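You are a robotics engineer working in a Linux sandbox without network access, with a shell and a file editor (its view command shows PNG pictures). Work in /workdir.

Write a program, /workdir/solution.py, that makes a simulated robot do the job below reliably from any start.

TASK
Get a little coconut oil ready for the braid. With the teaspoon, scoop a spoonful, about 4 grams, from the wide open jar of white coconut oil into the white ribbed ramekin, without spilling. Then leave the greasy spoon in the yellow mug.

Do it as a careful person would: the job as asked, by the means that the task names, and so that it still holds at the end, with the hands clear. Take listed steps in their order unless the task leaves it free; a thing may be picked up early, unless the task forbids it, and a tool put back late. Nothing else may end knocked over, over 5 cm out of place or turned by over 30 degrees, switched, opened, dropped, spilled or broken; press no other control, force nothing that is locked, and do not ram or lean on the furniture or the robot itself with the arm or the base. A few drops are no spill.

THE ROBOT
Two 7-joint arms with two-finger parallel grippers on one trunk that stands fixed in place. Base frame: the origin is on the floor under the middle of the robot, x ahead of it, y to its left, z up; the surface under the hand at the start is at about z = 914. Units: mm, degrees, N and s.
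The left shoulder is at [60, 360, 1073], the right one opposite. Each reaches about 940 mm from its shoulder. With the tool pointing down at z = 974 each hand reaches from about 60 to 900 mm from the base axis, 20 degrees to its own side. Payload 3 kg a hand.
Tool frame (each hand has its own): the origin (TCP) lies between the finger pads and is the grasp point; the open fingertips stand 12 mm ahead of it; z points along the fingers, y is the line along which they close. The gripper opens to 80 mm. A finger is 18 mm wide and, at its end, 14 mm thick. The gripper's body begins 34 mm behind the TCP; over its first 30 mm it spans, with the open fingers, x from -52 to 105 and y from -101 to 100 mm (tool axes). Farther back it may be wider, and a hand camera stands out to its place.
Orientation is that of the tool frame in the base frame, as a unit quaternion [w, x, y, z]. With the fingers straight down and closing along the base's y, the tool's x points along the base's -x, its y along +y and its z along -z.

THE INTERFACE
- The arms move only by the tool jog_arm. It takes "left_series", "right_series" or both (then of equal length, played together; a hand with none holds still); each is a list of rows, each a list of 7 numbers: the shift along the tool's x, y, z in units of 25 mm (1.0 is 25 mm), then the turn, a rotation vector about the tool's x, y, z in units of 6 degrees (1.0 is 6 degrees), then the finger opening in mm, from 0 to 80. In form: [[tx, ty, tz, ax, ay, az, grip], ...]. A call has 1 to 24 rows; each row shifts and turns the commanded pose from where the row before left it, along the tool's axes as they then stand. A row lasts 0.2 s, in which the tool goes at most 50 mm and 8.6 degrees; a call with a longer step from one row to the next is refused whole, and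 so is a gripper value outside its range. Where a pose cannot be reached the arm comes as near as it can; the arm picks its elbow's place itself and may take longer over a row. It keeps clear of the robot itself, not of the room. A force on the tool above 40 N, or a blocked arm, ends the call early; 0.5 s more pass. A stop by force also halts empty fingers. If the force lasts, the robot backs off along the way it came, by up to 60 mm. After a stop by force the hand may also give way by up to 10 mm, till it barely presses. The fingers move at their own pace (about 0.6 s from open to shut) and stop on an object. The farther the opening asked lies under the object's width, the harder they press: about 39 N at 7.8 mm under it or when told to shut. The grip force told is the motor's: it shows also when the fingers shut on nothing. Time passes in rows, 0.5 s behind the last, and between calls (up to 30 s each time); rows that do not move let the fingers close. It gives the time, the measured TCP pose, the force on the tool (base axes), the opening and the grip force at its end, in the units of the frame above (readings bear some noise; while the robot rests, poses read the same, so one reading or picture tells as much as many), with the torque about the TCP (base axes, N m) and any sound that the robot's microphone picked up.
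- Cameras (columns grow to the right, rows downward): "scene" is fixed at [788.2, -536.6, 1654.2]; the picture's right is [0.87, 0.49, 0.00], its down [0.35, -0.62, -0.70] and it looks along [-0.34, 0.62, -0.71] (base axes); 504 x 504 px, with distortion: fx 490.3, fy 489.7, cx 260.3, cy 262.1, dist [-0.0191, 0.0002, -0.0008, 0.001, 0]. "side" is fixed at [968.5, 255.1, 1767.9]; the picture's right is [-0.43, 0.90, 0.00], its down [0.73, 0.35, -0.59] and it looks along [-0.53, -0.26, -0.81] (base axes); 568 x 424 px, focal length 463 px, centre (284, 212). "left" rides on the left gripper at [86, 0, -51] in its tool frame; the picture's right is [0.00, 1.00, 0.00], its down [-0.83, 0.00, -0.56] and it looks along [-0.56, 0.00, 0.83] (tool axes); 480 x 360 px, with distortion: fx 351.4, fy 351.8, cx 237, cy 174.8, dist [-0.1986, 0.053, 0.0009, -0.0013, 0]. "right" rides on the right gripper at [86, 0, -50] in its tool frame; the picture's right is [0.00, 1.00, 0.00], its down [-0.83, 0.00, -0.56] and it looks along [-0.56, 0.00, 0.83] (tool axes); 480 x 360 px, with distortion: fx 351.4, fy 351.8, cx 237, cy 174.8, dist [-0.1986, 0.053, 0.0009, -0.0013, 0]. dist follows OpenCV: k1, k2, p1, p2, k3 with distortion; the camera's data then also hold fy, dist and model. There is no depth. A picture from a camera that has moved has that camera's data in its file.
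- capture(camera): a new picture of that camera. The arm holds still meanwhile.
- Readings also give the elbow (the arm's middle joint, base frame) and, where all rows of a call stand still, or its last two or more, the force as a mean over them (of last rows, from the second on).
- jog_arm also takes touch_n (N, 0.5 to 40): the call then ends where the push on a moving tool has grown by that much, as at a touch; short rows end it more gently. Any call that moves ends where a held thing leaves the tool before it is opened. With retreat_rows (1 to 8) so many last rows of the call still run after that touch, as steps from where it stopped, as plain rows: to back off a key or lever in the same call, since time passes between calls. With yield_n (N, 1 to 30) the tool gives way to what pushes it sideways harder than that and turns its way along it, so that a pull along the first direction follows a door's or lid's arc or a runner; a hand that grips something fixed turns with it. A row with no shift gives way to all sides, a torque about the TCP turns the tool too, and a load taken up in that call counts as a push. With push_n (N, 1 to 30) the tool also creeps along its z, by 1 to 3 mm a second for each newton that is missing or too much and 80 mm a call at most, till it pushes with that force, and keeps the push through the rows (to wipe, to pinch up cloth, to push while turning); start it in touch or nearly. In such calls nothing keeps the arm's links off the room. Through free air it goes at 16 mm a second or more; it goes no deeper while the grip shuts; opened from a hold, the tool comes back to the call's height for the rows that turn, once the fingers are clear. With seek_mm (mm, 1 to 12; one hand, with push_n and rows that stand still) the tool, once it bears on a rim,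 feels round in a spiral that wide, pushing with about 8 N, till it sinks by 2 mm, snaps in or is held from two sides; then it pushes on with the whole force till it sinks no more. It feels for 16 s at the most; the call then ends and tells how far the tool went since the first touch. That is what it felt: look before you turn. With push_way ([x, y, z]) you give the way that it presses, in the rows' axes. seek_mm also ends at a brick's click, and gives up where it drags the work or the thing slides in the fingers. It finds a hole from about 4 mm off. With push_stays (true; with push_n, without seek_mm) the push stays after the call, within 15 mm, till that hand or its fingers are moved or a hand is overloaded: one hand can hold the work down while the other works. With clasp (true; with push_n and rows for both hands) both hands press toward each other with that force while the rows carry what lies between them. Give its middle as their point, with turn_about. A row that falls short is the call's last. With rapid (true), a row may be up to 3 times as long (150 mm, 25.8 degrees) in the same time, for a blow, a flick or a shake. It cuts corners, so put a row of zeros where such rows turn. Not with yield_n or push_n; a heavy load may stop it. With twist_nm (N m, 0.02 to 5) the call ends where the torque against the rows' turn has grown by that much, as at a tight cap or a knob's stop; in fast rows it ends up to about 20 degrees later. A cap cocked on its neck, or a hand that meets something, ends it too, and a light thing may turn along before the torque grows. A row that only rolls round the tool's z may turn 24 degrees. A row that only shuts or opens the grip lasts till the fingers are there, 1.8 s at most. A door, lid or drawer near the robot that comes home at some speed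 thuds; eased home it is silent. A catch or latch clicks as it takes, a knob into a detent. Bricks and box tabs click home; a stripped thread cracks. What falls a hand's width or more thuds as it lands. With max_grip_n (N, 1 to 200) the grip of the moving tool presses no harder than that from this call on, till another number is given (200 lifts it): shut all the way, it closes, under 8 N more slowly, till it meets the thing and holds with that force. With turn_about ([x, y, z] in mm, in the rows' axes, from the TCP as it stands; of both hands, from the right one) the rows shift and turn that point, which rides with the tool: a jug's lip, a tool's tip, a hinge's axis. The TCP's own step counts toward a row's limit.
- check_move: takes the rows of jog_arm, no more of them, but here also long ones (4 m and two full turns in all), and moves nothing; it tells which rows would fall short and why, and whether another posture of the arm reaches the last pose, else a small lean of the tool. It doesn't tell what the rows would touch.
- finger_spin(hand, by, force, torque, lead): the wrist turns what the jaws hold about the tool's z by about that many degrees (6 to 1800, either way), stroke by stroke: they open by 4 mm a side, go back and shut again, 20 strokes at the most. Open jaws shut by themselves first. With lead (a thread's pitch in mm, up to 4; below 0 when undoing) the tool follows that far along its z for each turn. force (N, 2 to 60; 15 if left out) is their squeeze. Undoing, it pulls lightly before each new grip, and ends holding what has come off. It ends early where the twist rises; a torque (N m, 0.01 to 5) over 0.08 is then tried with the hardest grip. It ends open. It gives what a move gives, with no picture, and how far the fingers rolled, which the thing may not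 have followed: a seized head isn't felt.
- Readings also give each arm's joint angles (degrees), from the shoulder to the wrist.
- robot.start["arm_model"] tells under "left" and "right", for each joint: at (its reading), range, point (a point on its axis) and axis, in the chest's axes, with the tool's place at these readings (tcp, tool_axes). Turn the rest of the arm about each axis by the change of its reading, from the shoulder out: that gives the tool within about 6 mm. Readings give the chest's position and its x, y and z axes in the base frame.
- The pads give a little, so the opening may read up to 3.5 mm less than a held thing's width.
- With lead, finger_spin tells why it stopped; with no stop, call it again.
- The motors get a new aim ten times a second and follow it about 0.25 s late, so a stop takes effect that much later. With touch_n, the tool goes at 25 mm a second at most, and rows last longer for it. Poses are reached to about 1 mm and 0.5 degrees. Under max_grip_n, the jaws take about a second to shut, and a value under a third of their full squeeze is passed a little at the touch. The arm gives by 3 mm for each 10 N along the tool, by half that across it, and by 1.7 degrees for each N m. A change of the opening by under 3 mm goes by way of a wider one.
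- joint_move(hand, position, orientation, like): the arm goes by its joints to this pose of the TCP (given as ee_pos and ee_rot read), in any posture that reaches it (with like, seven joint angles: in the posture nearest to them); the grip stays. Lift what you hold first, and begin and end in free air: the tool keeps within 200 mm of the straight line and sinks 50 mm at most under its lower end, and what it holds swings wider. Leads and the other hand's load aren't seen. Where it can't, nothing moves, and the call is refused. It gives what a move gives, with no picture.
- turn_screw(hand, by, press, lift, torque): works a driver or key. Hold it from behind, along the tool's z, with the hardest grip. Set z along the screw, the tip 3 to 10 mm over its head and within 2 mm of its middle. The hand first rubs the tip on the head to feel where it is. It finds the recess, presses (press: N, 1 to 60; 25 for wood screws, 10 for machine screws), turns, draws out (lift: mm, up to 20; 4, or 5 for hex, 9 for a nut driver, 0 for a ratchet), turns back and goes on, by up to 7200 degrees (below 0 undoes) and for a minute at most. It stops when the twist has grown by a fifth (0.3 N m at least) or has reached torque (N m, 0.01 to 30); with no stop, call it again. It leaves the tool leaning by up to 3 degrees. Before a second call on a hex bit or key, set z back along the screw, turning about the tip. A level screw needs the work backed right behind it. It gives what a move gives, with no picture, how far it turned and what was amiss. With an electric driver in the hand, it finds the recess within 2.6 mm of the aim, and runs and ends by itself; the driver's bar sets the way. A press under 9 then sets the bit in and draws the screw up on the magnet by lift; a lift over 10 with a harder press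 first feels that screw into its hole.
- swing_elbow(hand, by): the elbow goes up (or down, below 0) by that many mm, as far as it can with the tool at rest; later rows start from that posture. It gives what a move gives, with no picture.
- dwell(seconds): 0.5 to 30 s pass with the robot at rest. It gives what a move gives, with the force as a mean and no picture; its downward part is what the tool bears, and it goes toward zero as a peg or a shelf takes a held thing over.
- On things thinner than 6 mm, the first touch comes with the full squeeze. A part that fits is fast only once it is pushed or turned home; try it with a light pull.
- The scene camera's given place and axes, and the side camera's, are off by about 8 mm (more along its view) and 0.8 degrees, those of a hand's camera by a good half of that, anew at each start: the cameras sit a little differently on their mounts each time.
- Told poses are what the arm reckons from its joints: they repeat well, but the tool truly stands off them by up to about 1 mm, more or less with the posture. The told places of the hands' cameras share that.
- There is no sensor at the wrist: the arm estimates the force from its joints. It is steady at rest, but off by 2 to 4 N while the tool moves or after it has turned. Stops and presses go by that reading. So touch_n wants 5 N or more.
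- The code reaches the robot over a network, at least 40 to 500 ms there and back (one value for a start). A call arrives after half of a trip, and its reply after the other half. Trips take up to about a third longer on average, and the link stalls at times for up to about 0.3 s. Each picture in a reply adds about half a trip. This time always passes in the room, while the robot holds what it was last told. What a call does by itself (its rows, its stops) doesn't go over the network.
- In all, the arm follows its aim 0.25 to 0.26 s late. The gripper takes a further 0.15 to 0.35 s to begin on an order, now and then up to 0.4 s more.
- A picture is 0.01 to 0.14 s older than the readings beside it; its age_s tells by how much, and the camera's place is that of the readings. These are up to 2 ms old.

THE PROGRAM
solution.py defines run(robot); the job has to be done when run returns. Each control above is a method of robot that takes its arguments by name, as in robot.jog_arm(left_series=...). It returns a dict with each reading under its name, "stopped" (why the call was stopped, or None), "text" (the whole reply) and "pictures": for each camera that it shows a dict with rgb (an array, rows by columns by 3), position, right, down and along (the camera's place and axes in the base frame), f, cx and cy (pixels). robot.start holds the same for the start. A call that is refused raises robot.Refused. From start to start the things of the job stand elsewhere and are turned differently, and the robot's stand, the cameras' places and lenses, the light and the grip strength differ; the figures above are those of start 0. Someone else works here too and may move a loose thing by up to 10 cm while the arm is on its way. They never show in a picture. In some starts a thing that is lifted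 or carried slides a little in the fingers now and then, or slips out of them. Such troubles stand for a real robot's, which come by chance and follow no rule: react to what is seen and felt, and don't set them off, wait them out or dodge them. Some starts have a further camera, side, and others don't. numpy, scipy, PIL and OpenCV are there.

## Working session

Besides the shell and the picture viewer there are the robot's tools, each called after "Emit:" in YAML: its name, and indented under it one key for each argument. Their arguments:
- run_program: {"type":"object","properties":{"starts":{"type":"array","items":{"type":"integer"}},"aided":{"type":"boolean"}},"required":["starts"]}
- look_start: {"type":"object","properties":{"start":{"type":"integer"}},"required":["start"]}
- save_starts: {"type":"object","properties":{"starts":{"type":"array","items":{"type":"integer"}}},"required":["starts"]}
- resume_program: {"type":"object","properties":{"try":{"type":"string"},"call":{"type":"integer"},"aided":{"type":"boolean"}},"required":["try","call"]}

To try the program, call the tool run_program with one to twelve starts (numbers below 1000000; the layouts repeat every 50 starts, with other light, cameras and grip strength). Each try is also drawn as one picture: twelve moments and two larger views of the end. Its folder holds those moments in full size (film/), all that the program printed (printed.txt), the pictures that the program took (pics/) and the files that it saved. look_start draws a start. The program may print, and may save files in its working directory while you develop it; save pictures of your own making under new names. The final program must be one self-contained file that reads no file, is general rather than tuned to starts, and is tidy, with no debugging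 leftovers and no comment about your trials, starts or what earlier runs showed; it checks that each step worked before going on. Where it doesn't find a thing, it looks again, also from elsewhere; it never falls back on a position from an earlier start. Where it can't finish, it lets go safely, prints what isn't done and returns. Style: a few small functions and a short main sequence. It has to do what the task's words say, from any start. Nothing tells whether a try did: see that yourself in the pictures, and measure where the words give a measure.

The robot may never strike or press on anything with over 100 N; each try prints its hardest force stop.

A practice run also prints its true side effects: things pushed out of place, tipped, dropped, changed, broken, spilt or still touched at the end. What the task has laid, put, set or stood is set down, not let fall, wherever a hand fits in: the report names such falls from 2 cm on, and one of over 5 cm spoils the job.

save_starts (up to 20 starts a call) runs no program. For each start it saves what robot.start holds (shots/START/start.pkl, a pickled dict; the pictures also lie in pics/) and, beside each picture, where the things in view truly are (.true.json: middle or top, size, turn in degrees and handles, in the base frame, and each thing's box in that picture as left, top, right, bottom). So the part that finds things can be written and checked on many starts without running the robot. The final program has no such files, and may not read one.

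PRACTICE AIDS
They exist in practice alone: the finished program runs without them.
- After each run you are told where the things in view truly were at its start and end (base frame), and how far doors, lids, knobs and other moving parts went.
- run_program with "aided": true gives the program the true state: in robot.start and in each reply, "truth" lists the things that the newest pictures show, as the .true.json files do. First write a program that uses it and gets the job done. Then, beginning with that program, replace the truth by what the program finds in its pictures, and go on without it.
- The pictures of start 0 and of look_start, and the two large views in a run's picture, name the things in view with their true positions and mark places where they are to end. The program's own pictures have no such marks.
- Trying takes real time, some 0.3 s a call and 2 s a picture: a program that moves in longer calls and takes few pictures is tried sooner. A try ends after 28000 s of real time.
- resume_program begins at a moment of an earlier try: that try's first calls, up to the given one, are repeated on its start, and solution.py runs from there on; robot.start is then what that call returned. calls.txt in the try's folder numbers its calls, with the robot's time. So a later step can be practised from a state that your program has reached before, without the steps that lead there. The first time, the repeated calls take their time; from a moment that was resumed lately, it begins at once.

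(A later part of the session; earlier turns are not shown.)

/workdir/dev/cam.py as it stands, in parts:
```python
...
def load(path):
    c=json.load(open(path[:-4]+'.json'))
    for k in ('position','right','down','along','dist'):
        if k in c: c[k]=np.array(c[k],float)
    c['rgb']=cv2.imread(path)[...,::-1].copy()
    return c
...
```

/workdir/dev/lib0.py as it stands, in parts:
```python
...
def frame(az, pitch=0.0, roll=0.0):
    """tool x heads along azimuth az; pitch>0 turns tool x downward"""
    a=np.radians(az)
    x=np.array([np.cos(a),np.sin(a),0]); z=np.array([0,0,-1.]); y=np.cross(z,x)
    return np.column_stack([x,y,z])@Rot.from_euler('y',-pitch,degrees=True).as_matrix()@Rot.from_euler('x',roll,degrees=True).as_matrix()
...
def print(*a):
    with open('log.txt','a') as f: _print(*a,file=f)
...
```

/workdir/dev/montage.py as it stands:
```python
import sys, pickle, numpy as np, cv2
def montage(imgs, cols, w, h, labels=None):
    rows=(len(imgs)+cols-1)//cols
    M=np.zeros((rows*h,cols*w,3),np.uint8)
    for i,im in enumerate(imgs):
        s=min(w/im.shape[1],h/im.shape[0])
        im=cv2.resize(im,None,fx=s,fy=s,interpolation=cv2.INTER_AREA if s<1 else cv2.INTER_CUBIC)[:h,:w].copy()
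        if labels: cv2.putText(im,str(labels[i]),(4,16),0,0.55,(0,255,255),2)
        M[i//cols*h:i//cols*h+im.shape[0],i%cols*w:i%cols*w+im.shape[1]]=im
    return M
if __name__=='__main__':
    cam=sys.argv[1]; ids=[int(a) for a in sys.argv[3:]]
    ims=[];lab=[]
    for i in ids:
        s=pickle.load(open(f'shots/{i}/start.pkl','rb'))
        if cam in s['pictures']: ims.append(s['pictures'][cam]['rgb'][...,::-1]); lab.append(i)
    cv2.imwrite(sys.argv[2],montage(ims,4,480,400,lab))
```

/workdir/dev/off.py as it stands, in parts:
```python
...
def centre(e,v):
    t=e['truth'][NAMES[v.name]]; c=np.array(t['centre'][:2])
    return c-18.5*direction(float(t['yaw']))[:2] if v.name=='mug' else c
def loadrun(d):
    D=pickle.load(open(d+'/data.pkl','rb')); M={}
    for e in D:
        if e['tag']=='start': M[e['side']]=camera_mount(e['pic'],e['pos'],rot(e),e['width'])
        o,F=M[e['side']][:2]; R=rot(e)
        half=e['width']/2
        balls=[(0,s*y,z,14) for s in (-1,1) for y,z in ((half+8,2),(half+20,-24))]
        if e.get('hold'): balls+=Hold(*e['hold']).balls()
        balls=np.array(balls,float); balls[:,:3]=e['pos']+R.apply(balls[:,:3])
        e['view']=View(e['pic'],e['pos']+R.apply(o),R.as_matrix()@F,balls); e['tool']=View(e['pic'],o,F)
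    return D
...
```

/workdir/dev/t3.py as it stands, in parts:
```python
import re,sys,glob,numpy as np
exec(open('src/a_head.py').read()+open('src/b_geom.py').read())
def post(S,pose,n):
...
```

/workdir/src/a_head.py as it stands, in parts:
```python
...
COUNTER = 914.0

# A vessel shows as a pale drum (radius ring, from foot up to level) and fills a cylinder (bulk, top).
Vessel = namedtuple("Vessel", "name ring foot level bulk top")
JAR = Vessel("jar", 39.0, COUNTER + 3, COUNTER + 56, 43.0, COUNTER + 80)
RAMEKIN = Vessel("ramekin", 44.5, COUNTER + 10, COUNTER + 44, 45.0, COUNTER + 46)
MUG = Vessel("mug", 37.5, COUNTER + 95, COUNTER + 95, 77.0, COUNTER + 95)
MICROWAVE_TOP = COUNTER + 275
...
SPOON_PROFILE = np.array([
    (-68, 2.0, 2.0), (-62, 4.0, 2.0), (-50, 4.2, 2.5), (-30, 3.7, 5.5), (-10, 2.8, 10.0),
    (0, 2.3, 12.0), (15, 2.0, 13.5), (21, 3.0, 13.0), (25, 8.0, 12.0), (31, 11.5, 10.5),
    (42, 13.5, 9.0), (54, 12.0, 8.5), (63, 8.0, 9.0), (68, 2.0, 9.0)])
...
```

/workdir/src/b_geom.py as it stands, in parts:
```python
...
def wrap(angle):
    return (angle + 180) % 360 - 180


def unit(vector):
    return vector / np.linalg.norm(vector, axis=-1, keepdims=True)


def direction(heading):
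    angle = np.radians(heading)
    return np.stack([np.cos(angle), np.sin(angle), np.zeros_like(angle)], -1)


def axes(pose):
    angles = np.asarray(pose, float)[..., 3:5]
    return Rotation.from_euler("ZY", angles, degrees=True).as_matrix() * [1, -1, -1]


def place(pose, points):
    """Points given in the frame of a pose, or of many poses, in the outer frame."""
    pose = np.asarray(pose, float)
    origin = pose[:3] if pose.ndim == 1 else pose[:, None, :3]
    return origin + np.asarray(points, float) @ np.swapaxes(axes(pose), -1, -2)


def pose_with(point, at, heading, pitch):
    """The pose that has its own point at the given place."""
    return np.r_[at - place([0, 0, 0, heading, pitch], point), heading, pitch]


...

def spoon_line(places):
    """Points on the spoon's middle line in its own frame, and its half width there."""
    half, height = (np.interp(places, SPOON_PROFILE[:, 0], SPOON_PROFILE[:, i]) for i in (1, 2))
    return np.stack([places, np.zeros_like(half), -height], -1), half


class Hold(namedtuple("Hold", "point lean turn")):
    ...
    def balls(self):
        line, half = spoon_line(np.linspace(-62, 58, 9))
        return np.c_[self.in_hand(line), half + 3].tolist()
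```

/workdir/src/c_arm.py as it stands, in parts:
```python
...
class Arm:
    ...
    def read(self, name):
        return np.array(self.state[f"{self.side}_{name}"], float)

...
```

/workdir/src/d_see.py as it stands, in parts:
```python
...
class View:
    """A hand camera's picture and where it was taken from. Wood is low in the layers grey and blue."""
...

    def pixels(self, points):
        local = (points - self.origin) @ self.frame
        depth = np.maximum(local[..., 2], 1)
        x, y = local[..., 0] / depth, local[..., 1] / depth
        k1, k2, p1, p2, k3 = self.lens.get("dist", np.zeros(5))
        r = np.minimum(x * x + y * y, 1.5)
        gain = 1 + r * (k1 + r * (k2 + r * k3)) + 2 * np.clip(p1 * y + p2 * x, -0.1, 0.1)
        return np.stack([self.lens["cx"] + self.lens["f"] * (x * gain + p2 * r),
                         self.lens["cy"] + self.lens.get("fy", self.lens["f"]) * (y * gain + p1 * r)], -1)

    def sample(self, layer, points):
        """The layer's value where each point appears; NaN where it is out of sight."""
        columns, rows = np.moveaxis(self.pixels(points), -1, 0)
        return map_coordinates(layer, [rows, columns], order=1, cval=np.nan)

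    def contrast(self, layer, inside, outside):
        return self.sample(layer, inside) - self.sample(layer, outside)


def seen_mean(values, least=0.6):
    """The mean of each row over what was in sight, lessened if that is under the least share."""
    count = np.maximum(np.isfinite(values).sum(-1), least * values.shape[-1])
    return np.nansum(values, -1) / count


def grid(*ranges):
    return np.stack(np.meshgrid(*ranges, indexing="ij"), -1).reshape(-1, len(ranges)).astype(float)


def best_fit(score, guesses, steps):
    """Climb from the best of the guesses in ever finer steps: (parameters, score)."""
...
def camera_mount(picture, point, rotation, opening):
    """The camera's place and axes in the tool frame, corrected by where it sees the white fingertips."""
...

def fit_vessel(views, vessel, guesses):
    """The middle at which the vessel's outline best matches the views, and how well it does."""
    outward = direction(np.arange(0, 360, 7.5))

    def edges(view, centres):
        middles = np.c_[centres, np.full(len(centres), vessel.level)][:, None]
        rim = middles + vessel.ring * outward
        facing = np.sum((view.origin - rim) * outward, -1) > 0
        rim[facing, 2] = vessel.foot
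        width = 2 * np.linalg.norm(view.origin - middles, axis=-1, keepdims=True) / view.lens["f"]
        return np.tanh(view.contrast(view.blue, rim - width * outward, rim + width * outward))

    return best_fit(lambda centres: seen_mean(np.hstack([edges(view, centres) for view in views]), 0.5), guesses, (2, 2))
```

View /workdir/tmp/m.png

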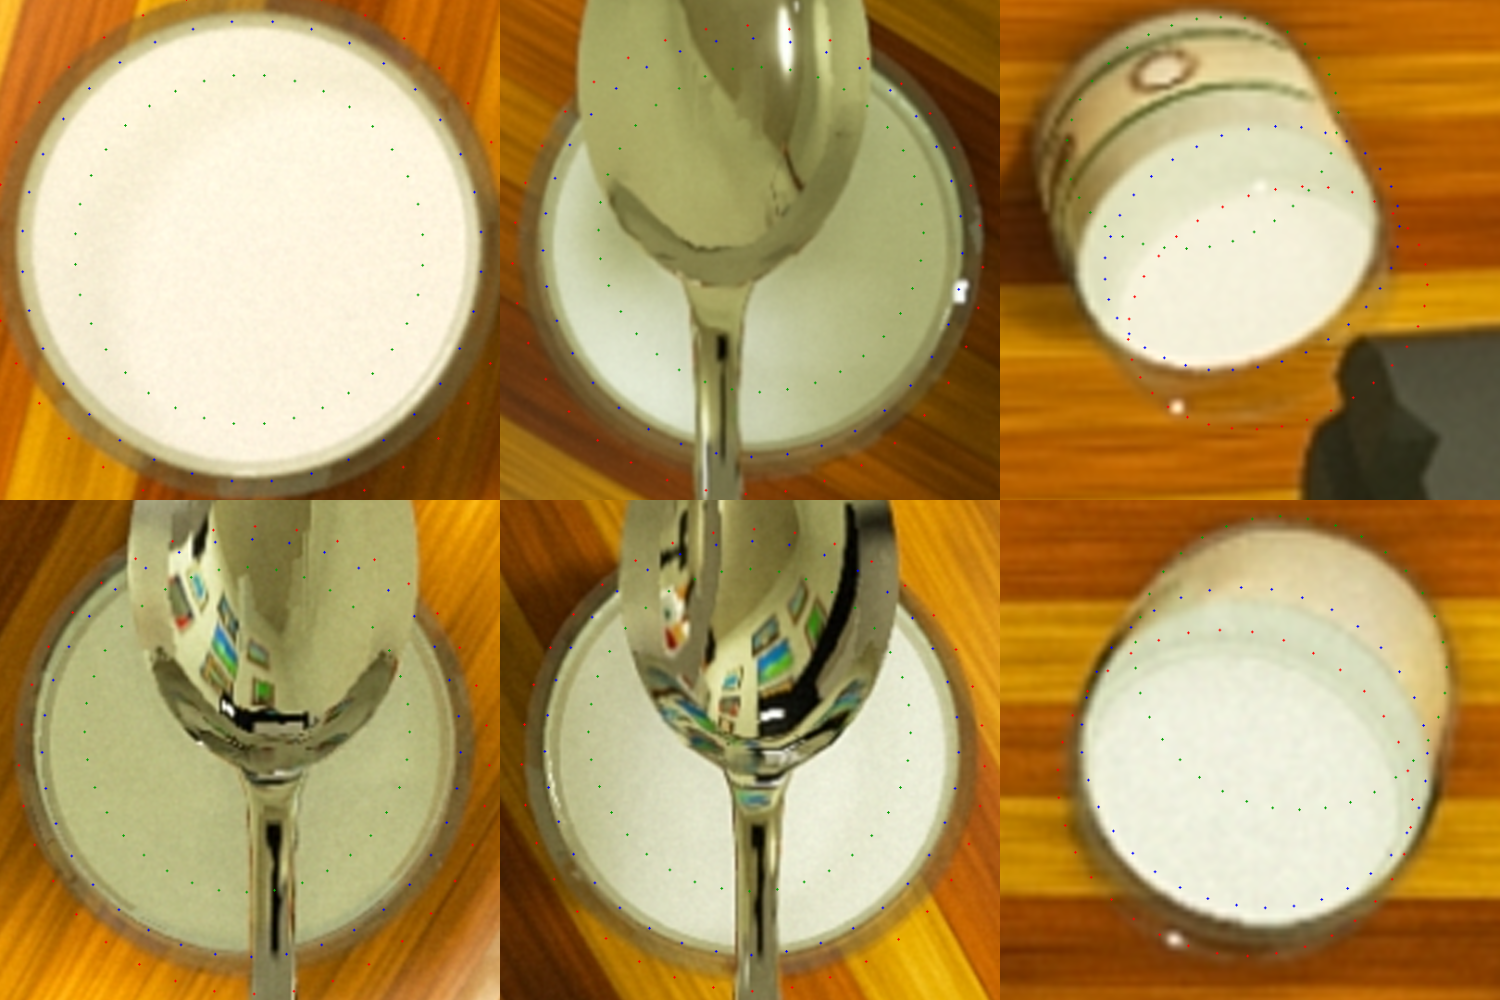

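```bash
cd /workdir && sed -i 's/"jar", 39.0, COUNTER + 3, COUNTER + 56/"jar", 39.3, COUNTER + 3, COUNTER + 57/; s/"ramekin", 44.5/"ramekin", 45.0/; s/"mug", 37.5/"mug", 38.5/' src/a_head.py && cat > dev/t7.py <<'E'
exec(open('dev/off.py').read())
np.set_printoptions(precision=2)
from cam import plane
ims=[]
for d in sorted(glob.glob('runs/019*')):
    D=loadrun(d); E=[e for e in D if e['tag']=='survey' and e['side']=='right']; V=[e['view'] for e in E]
    print(d)
    for t in (JAR,RAMEKIN,MUG):
        c=centre(E[-1],t); row=[]
        for v in (JAR,RAMEKIN,MUG):
            p,m=fit_vessel(V,v,c+grid(range(-40,41,4),range(-40,41,4)))
            o=direction(np.arange(0,360,15.))
            dark=np.nanmean([w.contrast(w.light,np.r_[p,v.level]+(v.ring-3)*o,np.r_[p,v.level]+(v.ring-12)*o) for w in V])
            row.append(f'{m:.2f} dark {dark:.2f} {(p-c).round(0)}')
        print('  ',t.name,row)
    for e in D:
        if e['tag']=='hover':
            t=e['truth']['teaspoon']; sp=np.r_[t['centre'][:2],914,t['yaw'],0]
            s,y=np.meshgrid(np.arange(-80,80,.2),np.arange(-20,20,.2)); line,half=spoon_line(s.ravel()); line[:,1]=y.ravel()
            px=e['view'].pixels(place(sp,line)).reshape(*s.shape,2).astype(np.float32)
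            im=cv2.remap(e['pic']['rgb'][...,::-1],px[...,0],px[...,1],cv2.INTER_CUBIC)
            for a,h,_ in SPOON_PROFILE:
                for g in (-1,1): cv2.circle(im,(int((a+80)*5),int((g*h+20)*5)),2,(255,0,0),-1)
            ims.append(im)
cv2.imwrite('tmp/m.png',montage(ims,2,800,200))
E
python3 dev/t7.py
```

```text
runs/019_start12
   jar ['0.73 dark -0.06 [-1. -7.]', '0.61 dark -0.30 [ 1. -5.]', '0.50 dark -0.29 [-28. -20.]']
   ramekin ['0.44 dark -0.08 [-5. -8.]', '0.85 dark 0.33 [-1. -3.]', '0.38 dark 0.00 [-8.  0.]']
   mug ['0.33 dark -0.05 [35. -1.]', '0.39 dark 0.11 [40. -2.]', '0.72 dark 0.23 [-2. -3.]']
runs/019_start3
   jar ['0.78 dark -0.04 [ 0. -2.]', '0.74 dark -0.30 [ 4. -1.]', '0.54 dark -0.28 [-27.  -6.]']
   ramekin ['0.49 dark 0.11 [-2.  4.]', '0.87 dark 0.33 [ 1. -0.]', '0.38 dark 0.16 [-28.  -3.]']
   mug ['0.20 dark -0.01 [ 39. -18.]', '0.24 dark 0.11 [ 44. -23.]', '0.57 dark 0.25 [-1.  2.]']
runs/019_start5
   jar ['0.78 dark -0.03 [ 1. -4.]', '0.65 dark -0.45 [ 3. -2.]', '0.49 dark -0.31 [ -9. -13.]']
   ramekin ['0.69 dark -0.03 [-2. -1.]', '0.76 dark 0.26 [ 1. -2.]', '0.47 dark 0.04 [-35.   2.]']
   mug ['0.30 dark -0.12 [33. -0.]', '0.40 dark 0.12 [21. -2.]', '0.79 dark 0.28 [-0. -2.]']
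runs/019_start6
   jar ['0.81 dark -0.04 [ 2. -0.]', '0.75 dark -0.35 [ 6. -2.]', '0.47 dark -0.34 [-13.  10.]']
   ramekin ['0.64 dark -0.02 [-1.  2.]', '0.78 dark 0.28 [2. 0.]', '0.47 dark 0.07 [-29.   0.]']
   mug ['0.28 dark -0.21 [ 22. -28.]', '0.27 dark -0.11 [ 26. -30.]', '0.70 dark 0.27 [1. 1.]']
```

View /workdir/tmp/m.png

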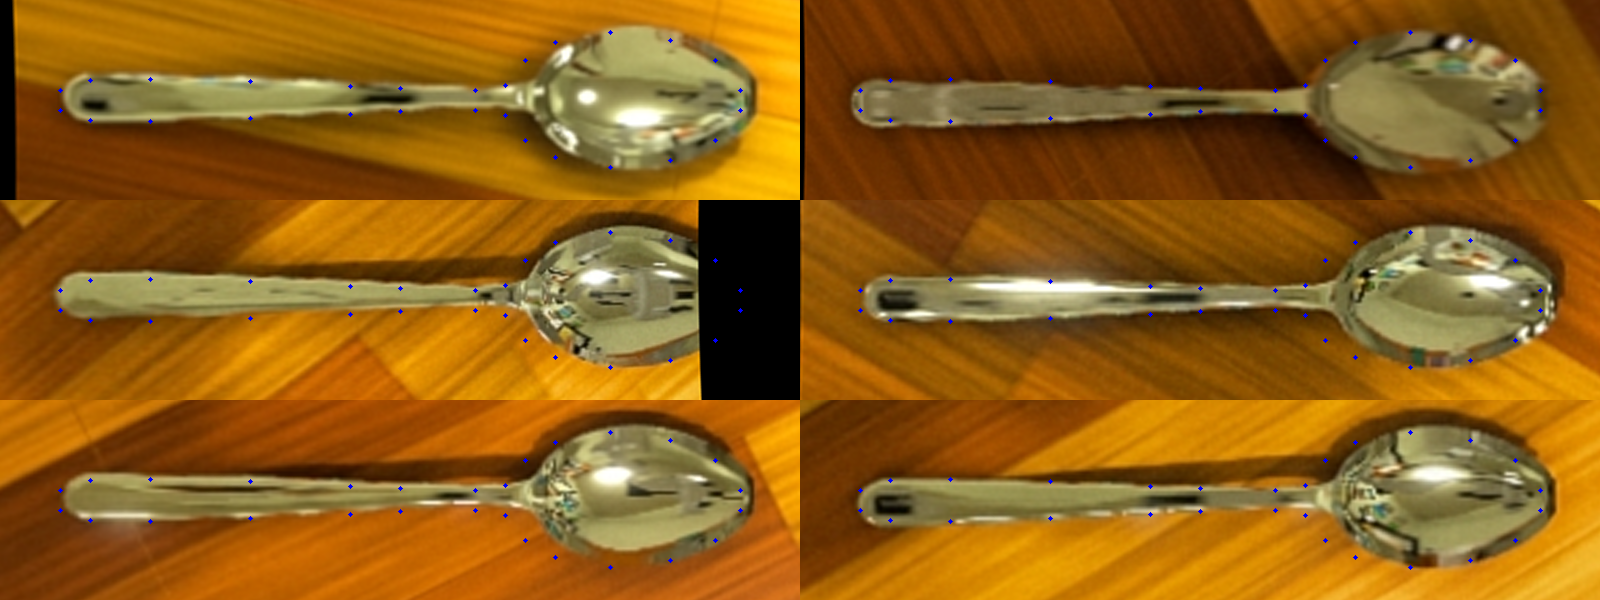

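```bash
cd /workdir && python3 - <<'E'
s=open('src/a_head.py').read()
a=s.index('# A vessel'); b=s.index('# Balls')
s=s[:a]+'''# A vessel shows as a pale drum (radius ring, from foot up to level), darker within if hollow.
# Its rim has the radius mouth at the height top, and with its handle it fills the radius bulk.
Vessel = namedtuple("Vessel", "name ring foot level hollow mouth top bulk")
JAR = Vessel("jar", 39.3, COUNTER + 3, COUNTER + 57, False, 35.0, COUNTER + 80, 43.0)
RAMEKIN = Vessel("ramekin", 45.0, COUNTER + 10, COUNTER + 44, True, 42.0, COUNTER + 46, 45.0)
MUG = Vessel("mug", 38.5, COUNTER + 95, COUNTER + 95, True, 37.0, COUNTER + 95, 77.0)
MICROWAVE_TOP = COUNTER + 275

# The teaspoon along its length, bowl last: place, half width, height when it lies face up.
SPOON_PROFILE = np.array([
    (-68.5, 2.0, 2.0), (-64, 4.4, 2.0), (-50, 4.5, 2.5), (-30, 4.1, 5.5), (-10, 3.3, 10.0),
    (0, 2.8, 12.0), (15, 2.1, 13.5), (23, 2.6, 13.0), (27, 6.0, 12.0), (31, 10.0, 11.0),
    (38, 13.0, 10.0), (46, 14.0, 9.0), (55, 12.7, 8.5), (64, 8.7, 9.0), (70.5, 3.0, 9.0)])
TIP = np.array([70.5, 0.0, -9.0])

'''+s[b:]
open('src/a_head.py','w').write(s)
s=open('src/b_geom.py').read()
s=s[:s.index('def spoon_line')]+'''def spoon_line(places, flipped=False):
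    """Points on the spoon's middle line, in its own frame."""
    height = np.interp(places, SPOON_PROFILE[:, 0], SPOON_PROFILE[:, 2])
    height = 17 - height - 0.085 * places if flipped else height
    return np.stack([places, np.zeros_like(height), -height], -1)


def spoon_half_width(places):
    return np.interp(places, SPOON_PROFILE[:, 0], SPOON_PROFILE[:, 1])


class Hold(namedtuple("Hold", "along depth lean turn flipped", defaults=(0, False))):
    """The spoon's place `along` lies `depth` ahead of the TCP; the hand leans back and is turned."""

    def hand(self, spoon):
        pinch = place(spoon, spoon_line(self.along, self.flipped))
        pitch = spoon[4] * np.cos(np.radians(self.turn)) - self.lean
        return pose_with([0, 0, self.depth], pinch, spoon[3] + self.turn, pitch)

    def spoon(self, hand):
        pitch = (hand[4] + self.lean) * np.cos(np.radians(self.turn))
        pinch = place(hand, [0, 0, self.depth])
        return pose_with(spoon_line(self.along, self.flipped), pinch, hand[3] - self.turn, pitch)


def spoon_balls(spoon):
    places = np.linspace(-62, 60, 14)
    return np.c_[place(spoon, spoon_line(places)), spoon_half_width(places) + 3]


'''
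s=s.replace('''    """The pose that has its own point at the given place."""
    return np.r_[at - place([0, 0, 0, heading, pitch], point), heading, pitch]''','''    """The pose, or poses, with this point of their own at the given place."""
    pose = np.stack(np.broadcast_arrays(0.0, 0.0, 0.0, heading, pitch), -1)
    pose[..., :3] = at - np.einsum("...ij,...j", axes(pose), point)
    return pose''')
open('src/b_geom.py','w').write(s)
s=open('src/d_see.py').read()
s=s[:s.index('def fit_vessel')]+'''def fit_vessel(views, vessel, guesses):
    """The middle at which the vessel's outline best matches the views, and how well it does."""
    outward = direction(np.arange(0, 360, 7.5))

    def edges(view, centres):
        rim = np.c_[centres, np.full(len(centres), vessel.level)][:, None] + vessel.ring * outward
        hollow = 0.3 * np.tanh(view.contrast(view.light, rim - 3 * outward, rim - 12 * outward)) if vessel.hollow else 0
        rim[np.sum((view.origin - rim) * outward, -1) > 0, 2] = vessel.foot
        width = 2 * view.pixel_size(rim[:, :1]) * outward
        return np.tanh(view.contrast(view.blue, rim - width, rim + width)) + hollow

    return best_fit(lambda centres: seen_mean(np.hstack([edges(view, centres) for view in views]), 0.5),
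                    guesses, (2, 2))


def spoon_match(views, spoons, flipped=False, start=-64):
    """How well the spoon's outline matches the views in each of these poses."""
    places = np.r_[np.repeat(np.linspace(start, 66, 22), 2), [-68.5, 70.5] * 3]
    sideways = np.r_[[-1, 1] * 22, [0] * 6]
    outline = spoon_line(places, flipped) + np.outer(sideways * spoon_half_width(places), [0, 1, 0])
    flare = spoon_half_width(places - 0.5) - spoon_half_width(places + 0.5)
    normals = unit(np.c_[flare, sideways, 0 * flare])
    outline, normals = outline[places >= start - 5], normals[places >= start - 5]
    points = place(spoons, outline)
    normals = place(spoons, outline + normals) - points
    values = []
    for view in views:
        width = (0.7 + view.pixel_size(points[:, :1])) * normals
        inside, outside = (view.sample(view.grey, points + side * width) for side in (-1, 1.3))
        on_pale = np.tanh(4 * np.abs(view.contrast(view.light, points - width, points + 1.3 * width)))
        values.append(np.tanh(4 * (inside - outside)) + 0.5 * on_pale * (outside > 0.4) - 3 * np.maximum(0.25 - inside, 0))
    return seen_mean(np.hstack(values), 0.7 / len(views) ** 0.5)


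def thinnest(views, points, count):
    """Those of the points that look most like part of a thin grey thing."""
    thin = seen_mean(np.stack([view.sample(view.thin, points) for view in views], -1), 0.5)
    return np.argsort(-thin)[:count]


def fit_lying_spoon(views, spots, flipped=False):
    """The spoon on the counter with its handle over one of the spots: (pose, match)."""
    spots = np.c_[spots, np.full(len(spots), COUNTER - spoon_line(-30.0, flipped)[2])]
    spots = spots[thinnest(views, spots, 250)]
    index, heading = grid(range(len(spots)), range(0, 360, 4)).T
    guesses = pose_with(spoon_line(-30.0, flipped), spots[index.astype(int)], heading, 0)
    return best_fit(lambda spoons: spoon_match(views, spoons, flipped), guesses, (2, 2, 0, 2, 0))


def fit_leaning_spoon(views, vessel, centre, flipped=False):
    """The spoon with its bowl in the vessel and its handle over the rim: (pose, match)."""
    around = np.arange(0, 360, 4.0)
    rim = np.r_[centre, vessel.top + 2] - vessel.mouth * direction(around)
    likely = thinnest(views, rim - 16 * direction(around) + [0, 0, 8], 6)
    index, turn, pitch, along = grid(likely, range(-48, 49, 8), range(0, 61, 10), range(-50, 21, 8)).T
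    guesses = pose_with(spoon_line(along, flipped), rim[index.astype(int)], around[index.astype(int)] + turn, pitch)
    return best_fit(lambda spoons: spoon_match(views, spoons, flipped), guesses, (2, 2, 2, 2, 3))


def fit_hold(view, hand, hold):
    """The hold after any sliding or tilting of the spoon between the pads, and how well it matches."""
    def score(fits):
        spoons = hold._replace(along=fits[:, 0], lean=fits[:, 1]).spoon(hand)
        spoons[:, :3] += fits[:, 2:] * axes(hand)[:, 1]
        return spoon_match([view], spoons, start=14)

    guesses = [hold.along, hold.lean, 0] + grid(range(-14, 15), range(-16, 31), range(-3, 4))
    (along, lean, _), match = best_fit(score, guesses, (0.5, 0.5, 0.5))
    return hold._replace(along=along, lean=lean), match


'''
s=s.replace('''
    def pixels(self''','''        solid = np.nan_to_num(self.grey, nan=0.7)
        self.thin = self.grey - cv2.morphologyEx(solid, cv2.MORPH_OPEN, np.ones((21, 21), np.uint8))

    def pixel_size(self, points):
        return np.linalg.norm(points - self.origin, axis=-1, keepdims=True) / self.lens["f"]

    def pixels(self''')
open('src/d_see.py','w').write(s)
s=open('dev/off.py').read()
s=s.replace('''        if e.get('hold'): balls+=Hold(*e['hold']).balls()
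''','''        e['hand']=np.r_[e['pos'],R.as_euler('ZYX',degrees=True)[:2]]
        if e.get('hold'): e['hold']=Hold(*e['hold']) if len(e['hold'])>3 else Hold(-12,8,*e['hold'][1:])
''').replace('''        e['view']=View''','''        e['bare']=View(e['pic'],e['pos']+R.apply(o),R.as_matrix()@F,balls)
        if e.get('hold'): balls=np.vstack([balls,spoon_balls(e['hold'].spoon(e['hand']))])
        e['view']=View''')
s+='''
def outline(sp,fl=False):
    p=np.linspace(-68.5,70.5,40); return np.vstack([place(sp,spoon_line(p,fl)+np.outer(g*spoon_half_width(p),[0,1,0])) for g in (-1,1)])
'''
open('dev/off.py','w').write(s)
E
cat > dev/t8.py <<'E'
exec(open('dev/off.py').read())
ims=[]
for d in sys.argv[1:]:
    D=loadrun(d); E=[e for e in D if e['tag']=='survey' and e['side']=='left']; V=[e['view'] for e in E]
    t=E[-1]['truth']['teaspoon']; t0=time.time()
    sp,m=fit_lying_spoon(V,grid(range(350,850,4),range(-50,600,4))); print(d,'survey',sp[:2]-t['centre'][:2],round(wrap(sp[3]-t['yaw']),1),round(m,2),round(time.time()-t0,1),'brush',*fit_lying_spoon(V,grid(range(820,1100,4),range(50,230,4))))
    for e in D:
        t=e['truth'].get('teaspoon')
        if e['tag']=='hover':
            G=t['centre'][:2]+grid(range(-150,150,4),range(-150,150,4))
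            sp,m=fit_lying_spoon([e['view']],G); print('  hover',sp[:2]-t['centre'][:2],round(wrap(sp[3]-t['yaw']),1),round(m,2),'flipped',round(fit_lying_spoon([e['view']],G,True)[1],2))
        elif e.get('hold') and e['hold'].lean==35:
            t0=time.time(); h,m=fit_hold(e['bare'],e['hand'],e['hold']); sp=h.spoon(e['hand'])
            print('  ',e['tag'],np.array([h.along,h.lean]),round(m,2),'err',(place(sp,[0,0,-7])-t['centre'])@axes(sp),round(sp[4]-t['tilt'],1),round(time.time()-t0,1))
E
python3 dev/t8.py runs/019*
```

```text
runs/019_start12 survey [-2.8 -3.9] 0.0 0.9 1.4 brush [878.8 164.1 914.  177.5   0. ] 0.6291730013760654
  hover [-0.5  0.1] -0.2 0.95 flipped 0.88
   held [-13.6  36.9] 0.95 err [ 1.2  0.  -0.2] 0.8 0.3
   jar [-0.8 16.9] 0.63 err [-10.5  -0.4  -2.2] -18.2 0.4
   prescoop [-25.5  58. ] 0.69 err [15.6 -0.4 -2.8] 16.1 0.4
   ramekin [-18.5  54.2] 0.46 err [ 8.3 -0.8 -2.6] 10.4 0.4
   prewipe [-11.1  58.6] 0.43 err [1.2 0.2 0.5] 15.4 0.4
   postwipe [-16.4  56.8] 0.52 err [ 7.  -0.1  1. ] 21.9 0.4
   ramekin2 [-7.6 39.5] 0.53 err [-0.7  0.1  0.8] 4.5 0.3
   mug [-7.2 40.5] 0.66 err [ 0.9  0.2 -1.3] 1.4 0.2
runs/019_start3 survey [-1.6 -1.6] 0.8 0.85 1.1 brush [951.3 163.7 914.  180.8   0. ] 0.6103811264038086
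  hover [-2.1  0.6] 0.3 0.89 flipped 0.81
runs/019_start5 survey [-1.5  3.4] -0.2 0.87 1.1 brush [882.3 167.5 914.  178.    0. ] 0.6587085389254386
  hover [ 1.5 -0.1] -0.5 0.95 flipped 0.76
  hover [ 0.7 -0.7] 0.5 0.96 flipped 0.86
   held [-13.8  35.7] 0.95 err [ 2.1 -0.2  0.7] 0.9 0.3
   jar [-21.3  47.2] 0.62 err [ 9.3 -0.1  1.8] 12.1 0.2
   prescoop [-15.1  33.9] 0.48 err [ 2.1 -0.4  0.2] -1.2 0.2
   ramekin [-17.3  40.6] 0.65 err [5.2 0.5 0.3] 5.9 0.3
   prewipe [-14.5  55.6] 0.55 err [ 1.4 -0.2  5.1] 20.4 0.2
   postwipe [-12.6  33.4] 0.56 err [ 0.4 -0.9  0.4] 3.4 0.2
   ramekin2 [-13.4  26.6] 0.69 err [1.6 0.2 0.2] -4.1 0.3
   mug [-13.   29.6] 0.83 err [0.7 0.5 0.8] -0.7 0.2
runs/019_start6 survey [-0.4 -3. ] 0.5 0.92 1.1 brush [882.8 111.6 914.  178.    0. ] 0.6787688691737288
  hover [ 1.3 -0.7] 1.2 0.88 flipped 0.7
  hover [ 0.2 -0.2] 0.5 0.93 flipped 0.76
   held [-13.5  37.1] 0.93 err [ 0.4 -0.1  0.6] 2.0 0.3
   jar [-26.4  50.4] 0.59 err [12.9  0.1  0.6] 15.6 0.3
   prescoop [-13.8  41.2] 0.75 err [ 0.4 -0.3  0.4] 6.5 0.4
   ramekin [-22.9  50.2] 0.58 err [ 9.2 -0.1  0.3] 14.8 0.4
   prewipe [-13.6  55.1] 0.44 err [-0.  -0.9  3.7] 20.1 0.3
   postwipe [-14.6  26.8] 0.58 err [ 1.8 -0.3  0. ] -2.4 0.3
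   ramekin2 [-17.1  33.1] 0.56 err [ 5.3  0.3 -0.1] 3.4 0.3
   mug [-13.   26.2] 0.78 err [ 0.6  0.  -0.2] -3.8 0.3
```

```bash
cd /workdir && python3 - <<'E'
s=open('src/d_see.py').read()
a=s.index('def spoon_match'); b=s.index('    values = []')
s=s[:a]+'''def spoon_outline(spoons, places, flipped=False):
    """Points on both edges of the spoon at these places, and the outward directions there."""
    sides, places = np.tile([-1, 1], len(places)), np.repeat(places, 2)
    outline = spoon_line(places, flipped) + np.outer(sides * spoon_half_width(places), [0, 1, 0])
    flare = spoon_half_width(places - 0.5) - spoon_half_width(places + 0.5)
    points = place(spoons, outline)
    return points, place(spoons, outline + unit(np.c_[flare, sides, 0 * flare])) - points


def spoon_match(views, spoons, flipped=False):
    """How well a grey spoon in each of these poses matches the views."""
    points, normals = spoon_outline(spoons, np.r_[-68.5, np.linspace(-68.5, 70.5, 24), 70.5], flipped)
'''+s[b:]
s=s[:s.index('def fit_hold')]+'''def fit_hold(view, hand, hold):
    """The hold after any sliding or tilting of the spoon between the pads, and how well it matches."""
    def score(fits):
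        spoons = hold._replace(along=fits[:, 0], lean=fits[:, 1]).spoon(hand)
        spoons[:, :3] += fits[:, 2:] * axes(hand)[:, 1]
        return seen_mean(view.outer_edge(*spoon_outline(spoons, np.linspace(20, 70.5, 28))), 0.8)

    guesses = [hold.along, hold.lean, 0] + grid(np.arange(-9, 12, 0.6), range(-8, 24), np.arange(-2.4, 2.5, 0.6))
    (along, lean, _), match = best_fit(score, guesses, (0.3, 0.5, 0.3))
    return hold._replace(along=along, lean=lean), match


'''
s=s.replace('''

def seen_mean''','''
    def outer_edge(self, points, normals):
        """How clearly the colour changes across an outline and stays even beyond it."""
        width = W * self.pixel_size(points[:, :1]) * normals
        colours = [[self.sample(layer, points + k * width) for layer in (self.light, self.blue)] for k in (-1, 1, 3)]
        across, beyond = np.tanh(G * np.linalg.norm(np.diff(colours, axis=0), axis=1))
        return across - B * beyond


def seen_mean''',1)
open('src/d_see.py','w').write(s)
s=open('src/b_geom.py').read()
s=s.replace("return np.interp(places, SPOON_PROFILE[:, 0], SPOON_PROFILE[:, 1])","return np.interp(places, SPOON_PROFILE[:, 0], SPOON_PROFILE[:, 1], left=0, right=0)")
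open('src/b_geom.py','w').write(s)
E
cat > dev/t9.py <<'E'
exec(open('dev/off.py').read())
E=[e for d in sys.argv[1:] for e in loadrun(d) if e.get('hold') and e['hold'].lean==35]
for W,G,B in ((1.5,6,0.6),(1.5,12,0.6),(2,10,0.6),(2,10,1),(2,20,0.6)):
    A=[]
    for e in E:
        t=e['truth']['teaspoon']; t0=time.time(); h,m=fit_hold(e['bare'],e['hand'],e['hold']); sp=h.spoon(e['hand'])
        A.append([h.along,sp[4]-t['tilt'],m*10])
    print(W,G,B,time.time()-t0); print(np.array(A).T)
E
python3 dev/t9.py runs/019*
```

```text
1.5 6 0.6 0.47163963317871094
[[-12.9 -14.1 -10.5  -9.8  -9.8  -9.6  -9.7  -6.6 -13.4 -14.2 -13.9 -13.8 -14.2 -13.4 -13.7 -13.8 -12.9 -13.8 -12.8 -14.  -14.3 -12.7 -13.2 -13.6]
 [ -4.9  -1.7  -3.2  -1.8  -0.1  -2.2  -2.5  -2.5  -3.8  -3.   -1.7  -2.4  -1.   -2.7  -4.1  -3.5  -2.6  -1.7  -1.4  -1.4   0.7  -2.6  -2.8  -3.7]
 [  6.6   6.6   5.7   6.    5.6   5.4   6.2   5.9   6.6   6.1   6.1   6.2   5.7   5.9   6.5   6.7   6.6   6.4   5.9   6.    5.9   5.5   6.4   6.6]]
1.5 12 0.6 0.446669340133667
[[-12.9 -14.1  -9.8  -9.5  -7.  -17.   -9.7  -6.6 -13.4 -14.2 -13.7 -13.8 -13.9 -13.7 -13.7 -14.1 -12.5 -13.3 -13.  -13.8 -13.3 -12.4 -13.2 -13.6]
 [ -5.4  -1.8  -4.8  -3.   -3.9  11.7  -2.6  -3.1  -4.2  -3.1  -2.1  -1.7  -1.8  -3.   -4.   -3.2  -3.3  -2.7  -1.1  -2.   -1.2  -2.7  -2.6  -3.9]
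 [  5.8   6.3   5.5   5.8   5.3   5.5   5.9   5.8   5.9   6.    5.9   5.8   5.4   5.6   6.    5.9   6.1   6.1   5.5   5.9   5.6   5.3   5.8   6. ]]
2 10 0.6 0.4448249340057373
[[-13.  -14.   -9.9  -9.9  -9.9 -15.6  -9.9  -7.2 -14.  -14.4 -13.7 -14.  -14.2 -13.5 -14.  -14.1 -12.7 -14.  -13.2 -13.9 -13.1 -12.4 -13.4 -13.2]
 [ -5.4  -2.1  -4.3  -2.1   0.3  10.3  -2.   -1.9  -4.   -3.   -2.3  -1.8  -1.4  -2.8  -4.3  -3.6  -2.8  -3.   -0.8  -1.7  -0.9  -3.2  -2.6  -3.9]
 [  6.1   6.5   5.8   6.2   5.6   5.7   6.3   6.1   6.    6.4   6.4   6.1   5.6   5.7   6.5   5.9   6.4   6.7   5.8   5.9   5.9   5.4   6.1   6.3]]
2 10 1 0.2979462146759033
[[-13.  -14.   -9.9  -9.8  -3.6 -15.6 -10.1  -7.2 -14.  -14.  -13.5 -13.9 -12.8 -13.8 -14.  -14.1 -12.7 -13.9 -11.9 -13.1 -13.1 -12.5 -13.2 -13.2]
 [ -5.5  -2.2  -4.4  -2.4 -10.4  10.3  -2.8  -1.9  -4.   -4.8  -2.5  -1.8  -4.4  -2.2  -4.4  -3.7  -2.9  -3.1  -3.1  -2.3  -1.4  -3.9  -3.4  -3.8]
 [  4.    4.5   3.8   4.    2.8   3.4   4.2   3.8   3.9   4.3   4.6   3.7   2.9   2.9   4.4   3.2   4.2   5.1   3.7   3.6   3.6   3.    4.    4.1]]
2 20 0.6 0.45019102096557617
[[-19.  -14.   -9.8  -9.8  -3.6 -15.6  -9.9  -6.8 -14.1 -13.9 -13.5 -14.  -14.2 -13.8 -14.  -14.  -12.5 -13.8 -13.6 -13.1 -13.1 -12.3 -13.2 -13.1]
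 [  7.6  -1.9  -4.5  -2.2 -10.   10.3  -2.   -2.8  -4.3  -5.4  -2.7  -1.1  -1.6  -2.   -4.4  -2.1  -3.   -3.3  -0.   -2.1  -1.   -2.6  -3.3  -3.3]
 [  5.3   5.7   5.2   5.5   5.1   5.4   5.6   5.5   5.2   5.9   5.9   5.4   5.1   5.    5.7   5.1   5.5   6.3   5.3   5.2   5.4   4.9   5.5   5.4]]
```

```bash
cd /workdir && sed -i 's/width = W \*/width = 1.5 */; s/np.tanh(G \*/np.tanh(5 */; s/across - B \* beyond/across - 0.5 * beyond/' src/d_see.py && cat > dev/t10.py <<'E'
exec(open('dev/off.py').read())
np.set_printoptions(precision=2)
E=[e for d in sys.argv[1:] for e in loadrun(d) if e.get('hold') and e['hold'].lean==35]
S=np.array([15,23,25,28,32,38,45,52,58,63,67,70.5]); SPOON_PROFILE=np.vstack([SPOON_PROFILE[:6],np.c_[S,spoon_half_width(S),-spoon_line(S)[:,2]]])
for it in range(3):
    P=[]
    for e in E:
        t=e['truth']['teaspoon']; hand=e['hand']; hold=e['hold']._replace(lean=t['tilt']*(-1 if e['hand'][4]<-40 else 1)-hand[4])
        def sp(f):
            s=hold._replace(along=f[:,0],lean=hold.lean+0*f[:,0]).spoon(hand); s[:,:3]+=f[:,1:]*axes(hand)[:,1]; return s
        f,m=best_fit(lambda f:seen_mean(e['bare'].outer_edge(*spoon_outline(sp(f),np.linspace(20,70.5,28)))),grid(np.arange(-20,-2,.4),np.arange(-2,2,.4)),(.2,.2)); P.append(sp(f[None]))
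    def tot(): return np.mean([np.nanmean(e['bare'].outer_edge(*spoon_outline(p,np.linspace(12,70,60)))) for e,p in zip(E,P)])
    for k in range(6,len(SPOON_PROFILE)):
        w=SPOON_PROFILE[k,1]; r=[]
        for d in np.arange(-1,1.01,.1): SPOON_PROFILE[k,1]=w+d; r.append((tot(),w+d))
        SPOON_PROFILE[k,1]=max(r)[1]
    print(tot(),SPOON_PROFILE[6:].T)
E
python3 dev/t10.py runs/019*
```

```text
0.5979131 [[15.   23.   25.   28.   32.   38.   45.   52.   58.   63.   67.   70.5 ]
 [ 2.2   2.6   3.6   8.   11.03 13.3  14.38 13.83 11.77  9.44  6.27  2.  ]
 [13.5  13.   12.5  11.75 10.86 10.    9.12  8.67  8.67  8.94  9.    9.  ]]
0.670063 [[15.   23.   25.   28.   32.   38.   45.   52.   58.   63.   67.   70.5 ]
 [ 2.2   2.8   3.8   8.1  11.13 13.3  14.47 13.93 11.97  9.64  6.57  1.5 ]
 [13.5  13.   12.5  11.75 10.86 10.    9.12  8.67  8.67  8.94  9.    9.  ]]
0.6807709 [[15.   23.   25.   28.   32.   38.   45.   52.   58.   63.   67.   70.5 ]
 [ 2.2   2.8   3.9   8.1  11.13 13.3  14.47 13.93 11.97  9.74  6.77  1.6 ]
 [13.5  13.   12.5  11.75 10.86 10.    9.12  8.67  8.67  8.94  9.    9.  ]]
```

```bash
cd /workdir && python3 - <<'E'
s=open('src/a_head.py').read()
a=s.index('SPOON_PROFILE ='); b=s.index('# Balls')
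s=s[:a]+'''SPOON_PROFILE = np.array([
    (-69, 2.0, 2.0), (-64, 4.4, 2.0), (-50, 4.5, 2.5), (-30, 4.1, 5.5), (-10, 3.3, 10.0), (0, 2.8, 12.0),
    (15, 2.2, 13.5), (23, 2.8, 13.0), (25, 4.2, 12.5), (28, 8.4, 11.8), (32, 11.3, 10.9), (38, 13.4, 10.0),
    (45, 14.5, 9.1), (52, 13.8, 8.7), (58, 11.8, 8.7), (63, 9.4, 8.9), (67, 6.2, 9.0), (70, 1.6, 9.0)])
TIP = np.array([70.0, 0.0, -9.0])

'''+s[b:]
open('src/a_head.py','w').write(s)
s=open('src/d_see.py').read()
s=s.replace("np.r_[-68.5, np.linspace(-68.5, 70.5, 24), 70.5]","np.r_[-69, np.linspace(-69, 70, 24), 70]").replace("np.linspace(20, 70.5, 28))), 0.8)","np.linspace(20, 70, 28))), 0.5)")
a=s.index('        on_pale ='); b=s.index('    return seen_mean(np.hstack(values)')
s=s[:a]+'''        lighter = view.contrast(view.light, points - width, points + 1.3 * width)
        on_pale = 0.5 * np.tanh(4 * np.abs(lighter))
        on_wood = np.tanh(4 * (inside - outside)) + np.clip(2 * lighter + 0.4, -1, 0)
        values.append(np.where(outside > 0.42, on_pale, on_wood) - 3 * np.maximum(0.25 - inside, 0))
'''+s[b:]
s+='''def microwave_front(views):
    """The y of the front of the black microwave at the right end of the counter."""
    for y in np.arange(-200.0, -600, -4):
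        line = grid(range(520, 900, 10), [y], [COUNTER + 15])
        dark = np.concatenate([np.sign(view.usual - 0.8 - view.sample(view.light, line)) for view in views])
        if seen_mean(dark, 0.1) > 0.2:
            return y
    return -600.0


'''
s=s.replace('''        solid = ''','''        self.usual = np.nanmedian(self.light)
        solid = ''')
open('src/d_see.py','w').write(s)
E
python3 dev/t8.py runs/019* | grep -E "survey|hover|jar"; cat > dev/t11.py <<'E'
exec(open('dev/off.py').read())
for d in sys.argv[1:]:
    D=loadrun(d); E=[e for e in D if e['tag']=='survey' and e['side']=='right']; V=[e['view'] for e in E]
    y0=[t for n,t in D[-1]['truth'].items() if 'key' in n][0]['centre'][1]
    print(d,microwave_front(V),y0,np.array([np.nanmedian(np.concatenate([v.sample(v.light,grid(range(520,900,10),[y0+dy],[929]))-v.usual for v in V])) for dy in range(100,-60,-10)]))
E
python3 dev/t11.py runs/019*
```

```text
runs/019_start12 survey [-2.8 -3.6] 0.2 0.9 1.3 brush [894.7 163.5 914.  181.    0. ] 0.6356752835787259
  hover [-0.5  0.3] -0.3 0.93 flipped 0.88
   jar [-14.9  35.2] 0.75 err [ 1.9 -0.4 -1.2] 0.1 0.6
runs/019_start3 survey [-1.3 -1.7] 0.8 0.84 1.0 brush [949.8 164.2 914.  180.8   0. ] 0.6173795553354117
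  hover [-1.6  0.3] 0.0 0.88 flipped 0.81
runs/019_start5 survey [-1.7  3.1] -0.5 0.82 1.1 brush [880.3 167.2 914.  178.8   0. ] 0.6341236750284831
  hover [ 1.  -0.9] -0.2 0.93 flipped 0.7
  hover [ 1.5 -1. ] 0.3 0.93 flipped 0.8
   jar [-15.   34.1] 0.73 err [ 3.1 -0.1  0.5] -1.1 0.4
runs/019_start6 survey [-0.7 -3.5] 0.3 0.92 1.1 brush [899.1 113.1 914.  178.8   0. ] 0.6512477581317608
  hover [ 0.3 -1.2] 0.3 0.84 flipped 0.64
  hover [ 0.3 -0.2] 1.2 0.85 flipped 0.7
   jar [-14.7  34.9] 0.79 err [ 1.3  0.1 -0.4] 0.1 0.5
runs/019_start12 -404.0 -398.0 [-0.1 -0.2 -0.2 -0.2 -0.2 -0.3 -0.3 -0.4 -0.5 -0.6 -0.8 -1.4 -1.4 -1.4 -1.3 -1.4]
runs/019_start3 -400.0 -398.0 [ 0.  -0.  -0.1 -0.1 -0.2 -0.2 -0.3 -0.3 -0.4 -0.6 -0.9 -1.5 -1.5 -1.5 -1.4 -1.4]
runs/019_start5 -404.0 -398.0 [-0.2 -0.2 -0.2 -0.2 -0.3 -0.3 -0.3 -0.3 -0.4 -0.6 -0.8 -1.4 -1.4 -1.5 -1.4 -1.4]
runs/019_start6 -448.0 -448.0 [-0.3 -0.3 -0.3 -0.2 -0.2 -0.3 -0.3 -0.3 -0.4 -0.6 -1.  -1.7 -1.7 -1.8 -1.6 -1.6]
```

```bash
cd /workdir && cat > dev/t12.py <<'E'
exec(open('dev/off.py').read())
import json
np.set_printoptions(precision=2)
for i in range(20):
    s=pickle.load(open(f'shots/{i}/start.pkl','rb')); side='left'
    T={t['name']:t for t in json.load(open(f'shots/{i}/pics/000_left.true.json'))['things']}
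    R=Rotation.from_quat(np.roll(s[side+'_ee_rot'],-1)); p=np.array(s[side+'_ee_pos'])
    o,F,m=camera_mount(s['pictures'][side],p,R,80); v=View(s['pictures'][side],p+R.apply(o),R.as_matrix()@F); out=[]
    for n in ('oil brush','teaspoon'):
        if n in T:
            sp,m=fit_lying_spoon([v],T[n]['centre'][:2]+grid(range(-70,70,4),range(-50,50,4)))
            line=place(sp,spoon_line(np.linspace(-60,0,12))); side_=place(sp,spoon_line(np.linspace(-60,0,12))+[0,12,0])
            out.append(f"{n} {m:.2f} {np.nanmedian(v.sample(v.light,line))-v.usual:.2f} {np.nanmedian(v.contrast(v.light,line,side_)):.2f}")
    print(i,out)
E
python3 dev/t12.py 2>/dev/null
```

```text
0 ['teaspoon 0.92 0.48 0.45']
1 ['teaspoon 0.77 0.36 0.46']
2 ['teaspoon 0.00 nan nan']
3 ['teaspoon 0.88 0.28 0.58']
4 ['teaspoon 0.87 0.19 0.54']
5 ['teaspoon 0.93 0.52 0.23']
6 ['teaspoon 0.91 0.08 0.46']
7 ['teaspoon 0.90 0.23 0.28']
8 ['teaspoon 0.85 0.27 0.45']
9 ['teaspoon 0.32 0.38 0.49']
10 ['teaspoon 0.88 0.48 0.95']
11 ['teaspoon 0.90 0.47 0.37']
12 ['teaspoon 0.91 0.47 0.88']
13 ['teaspoon 0.90 0.27 0.44']
14 ['teaspoon 0.65 0.07 0.13']
15 ['teaspoon 0.00 nan nan']
16 ['teaspoon 0.82 0.41 0.61']
17 ['teaspoon 0.89 0.40 0.23']
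18 ['teaspoon 0.93 0.32 0.72']
19 ['teaspoon 0.91 0.45 0.34']
```

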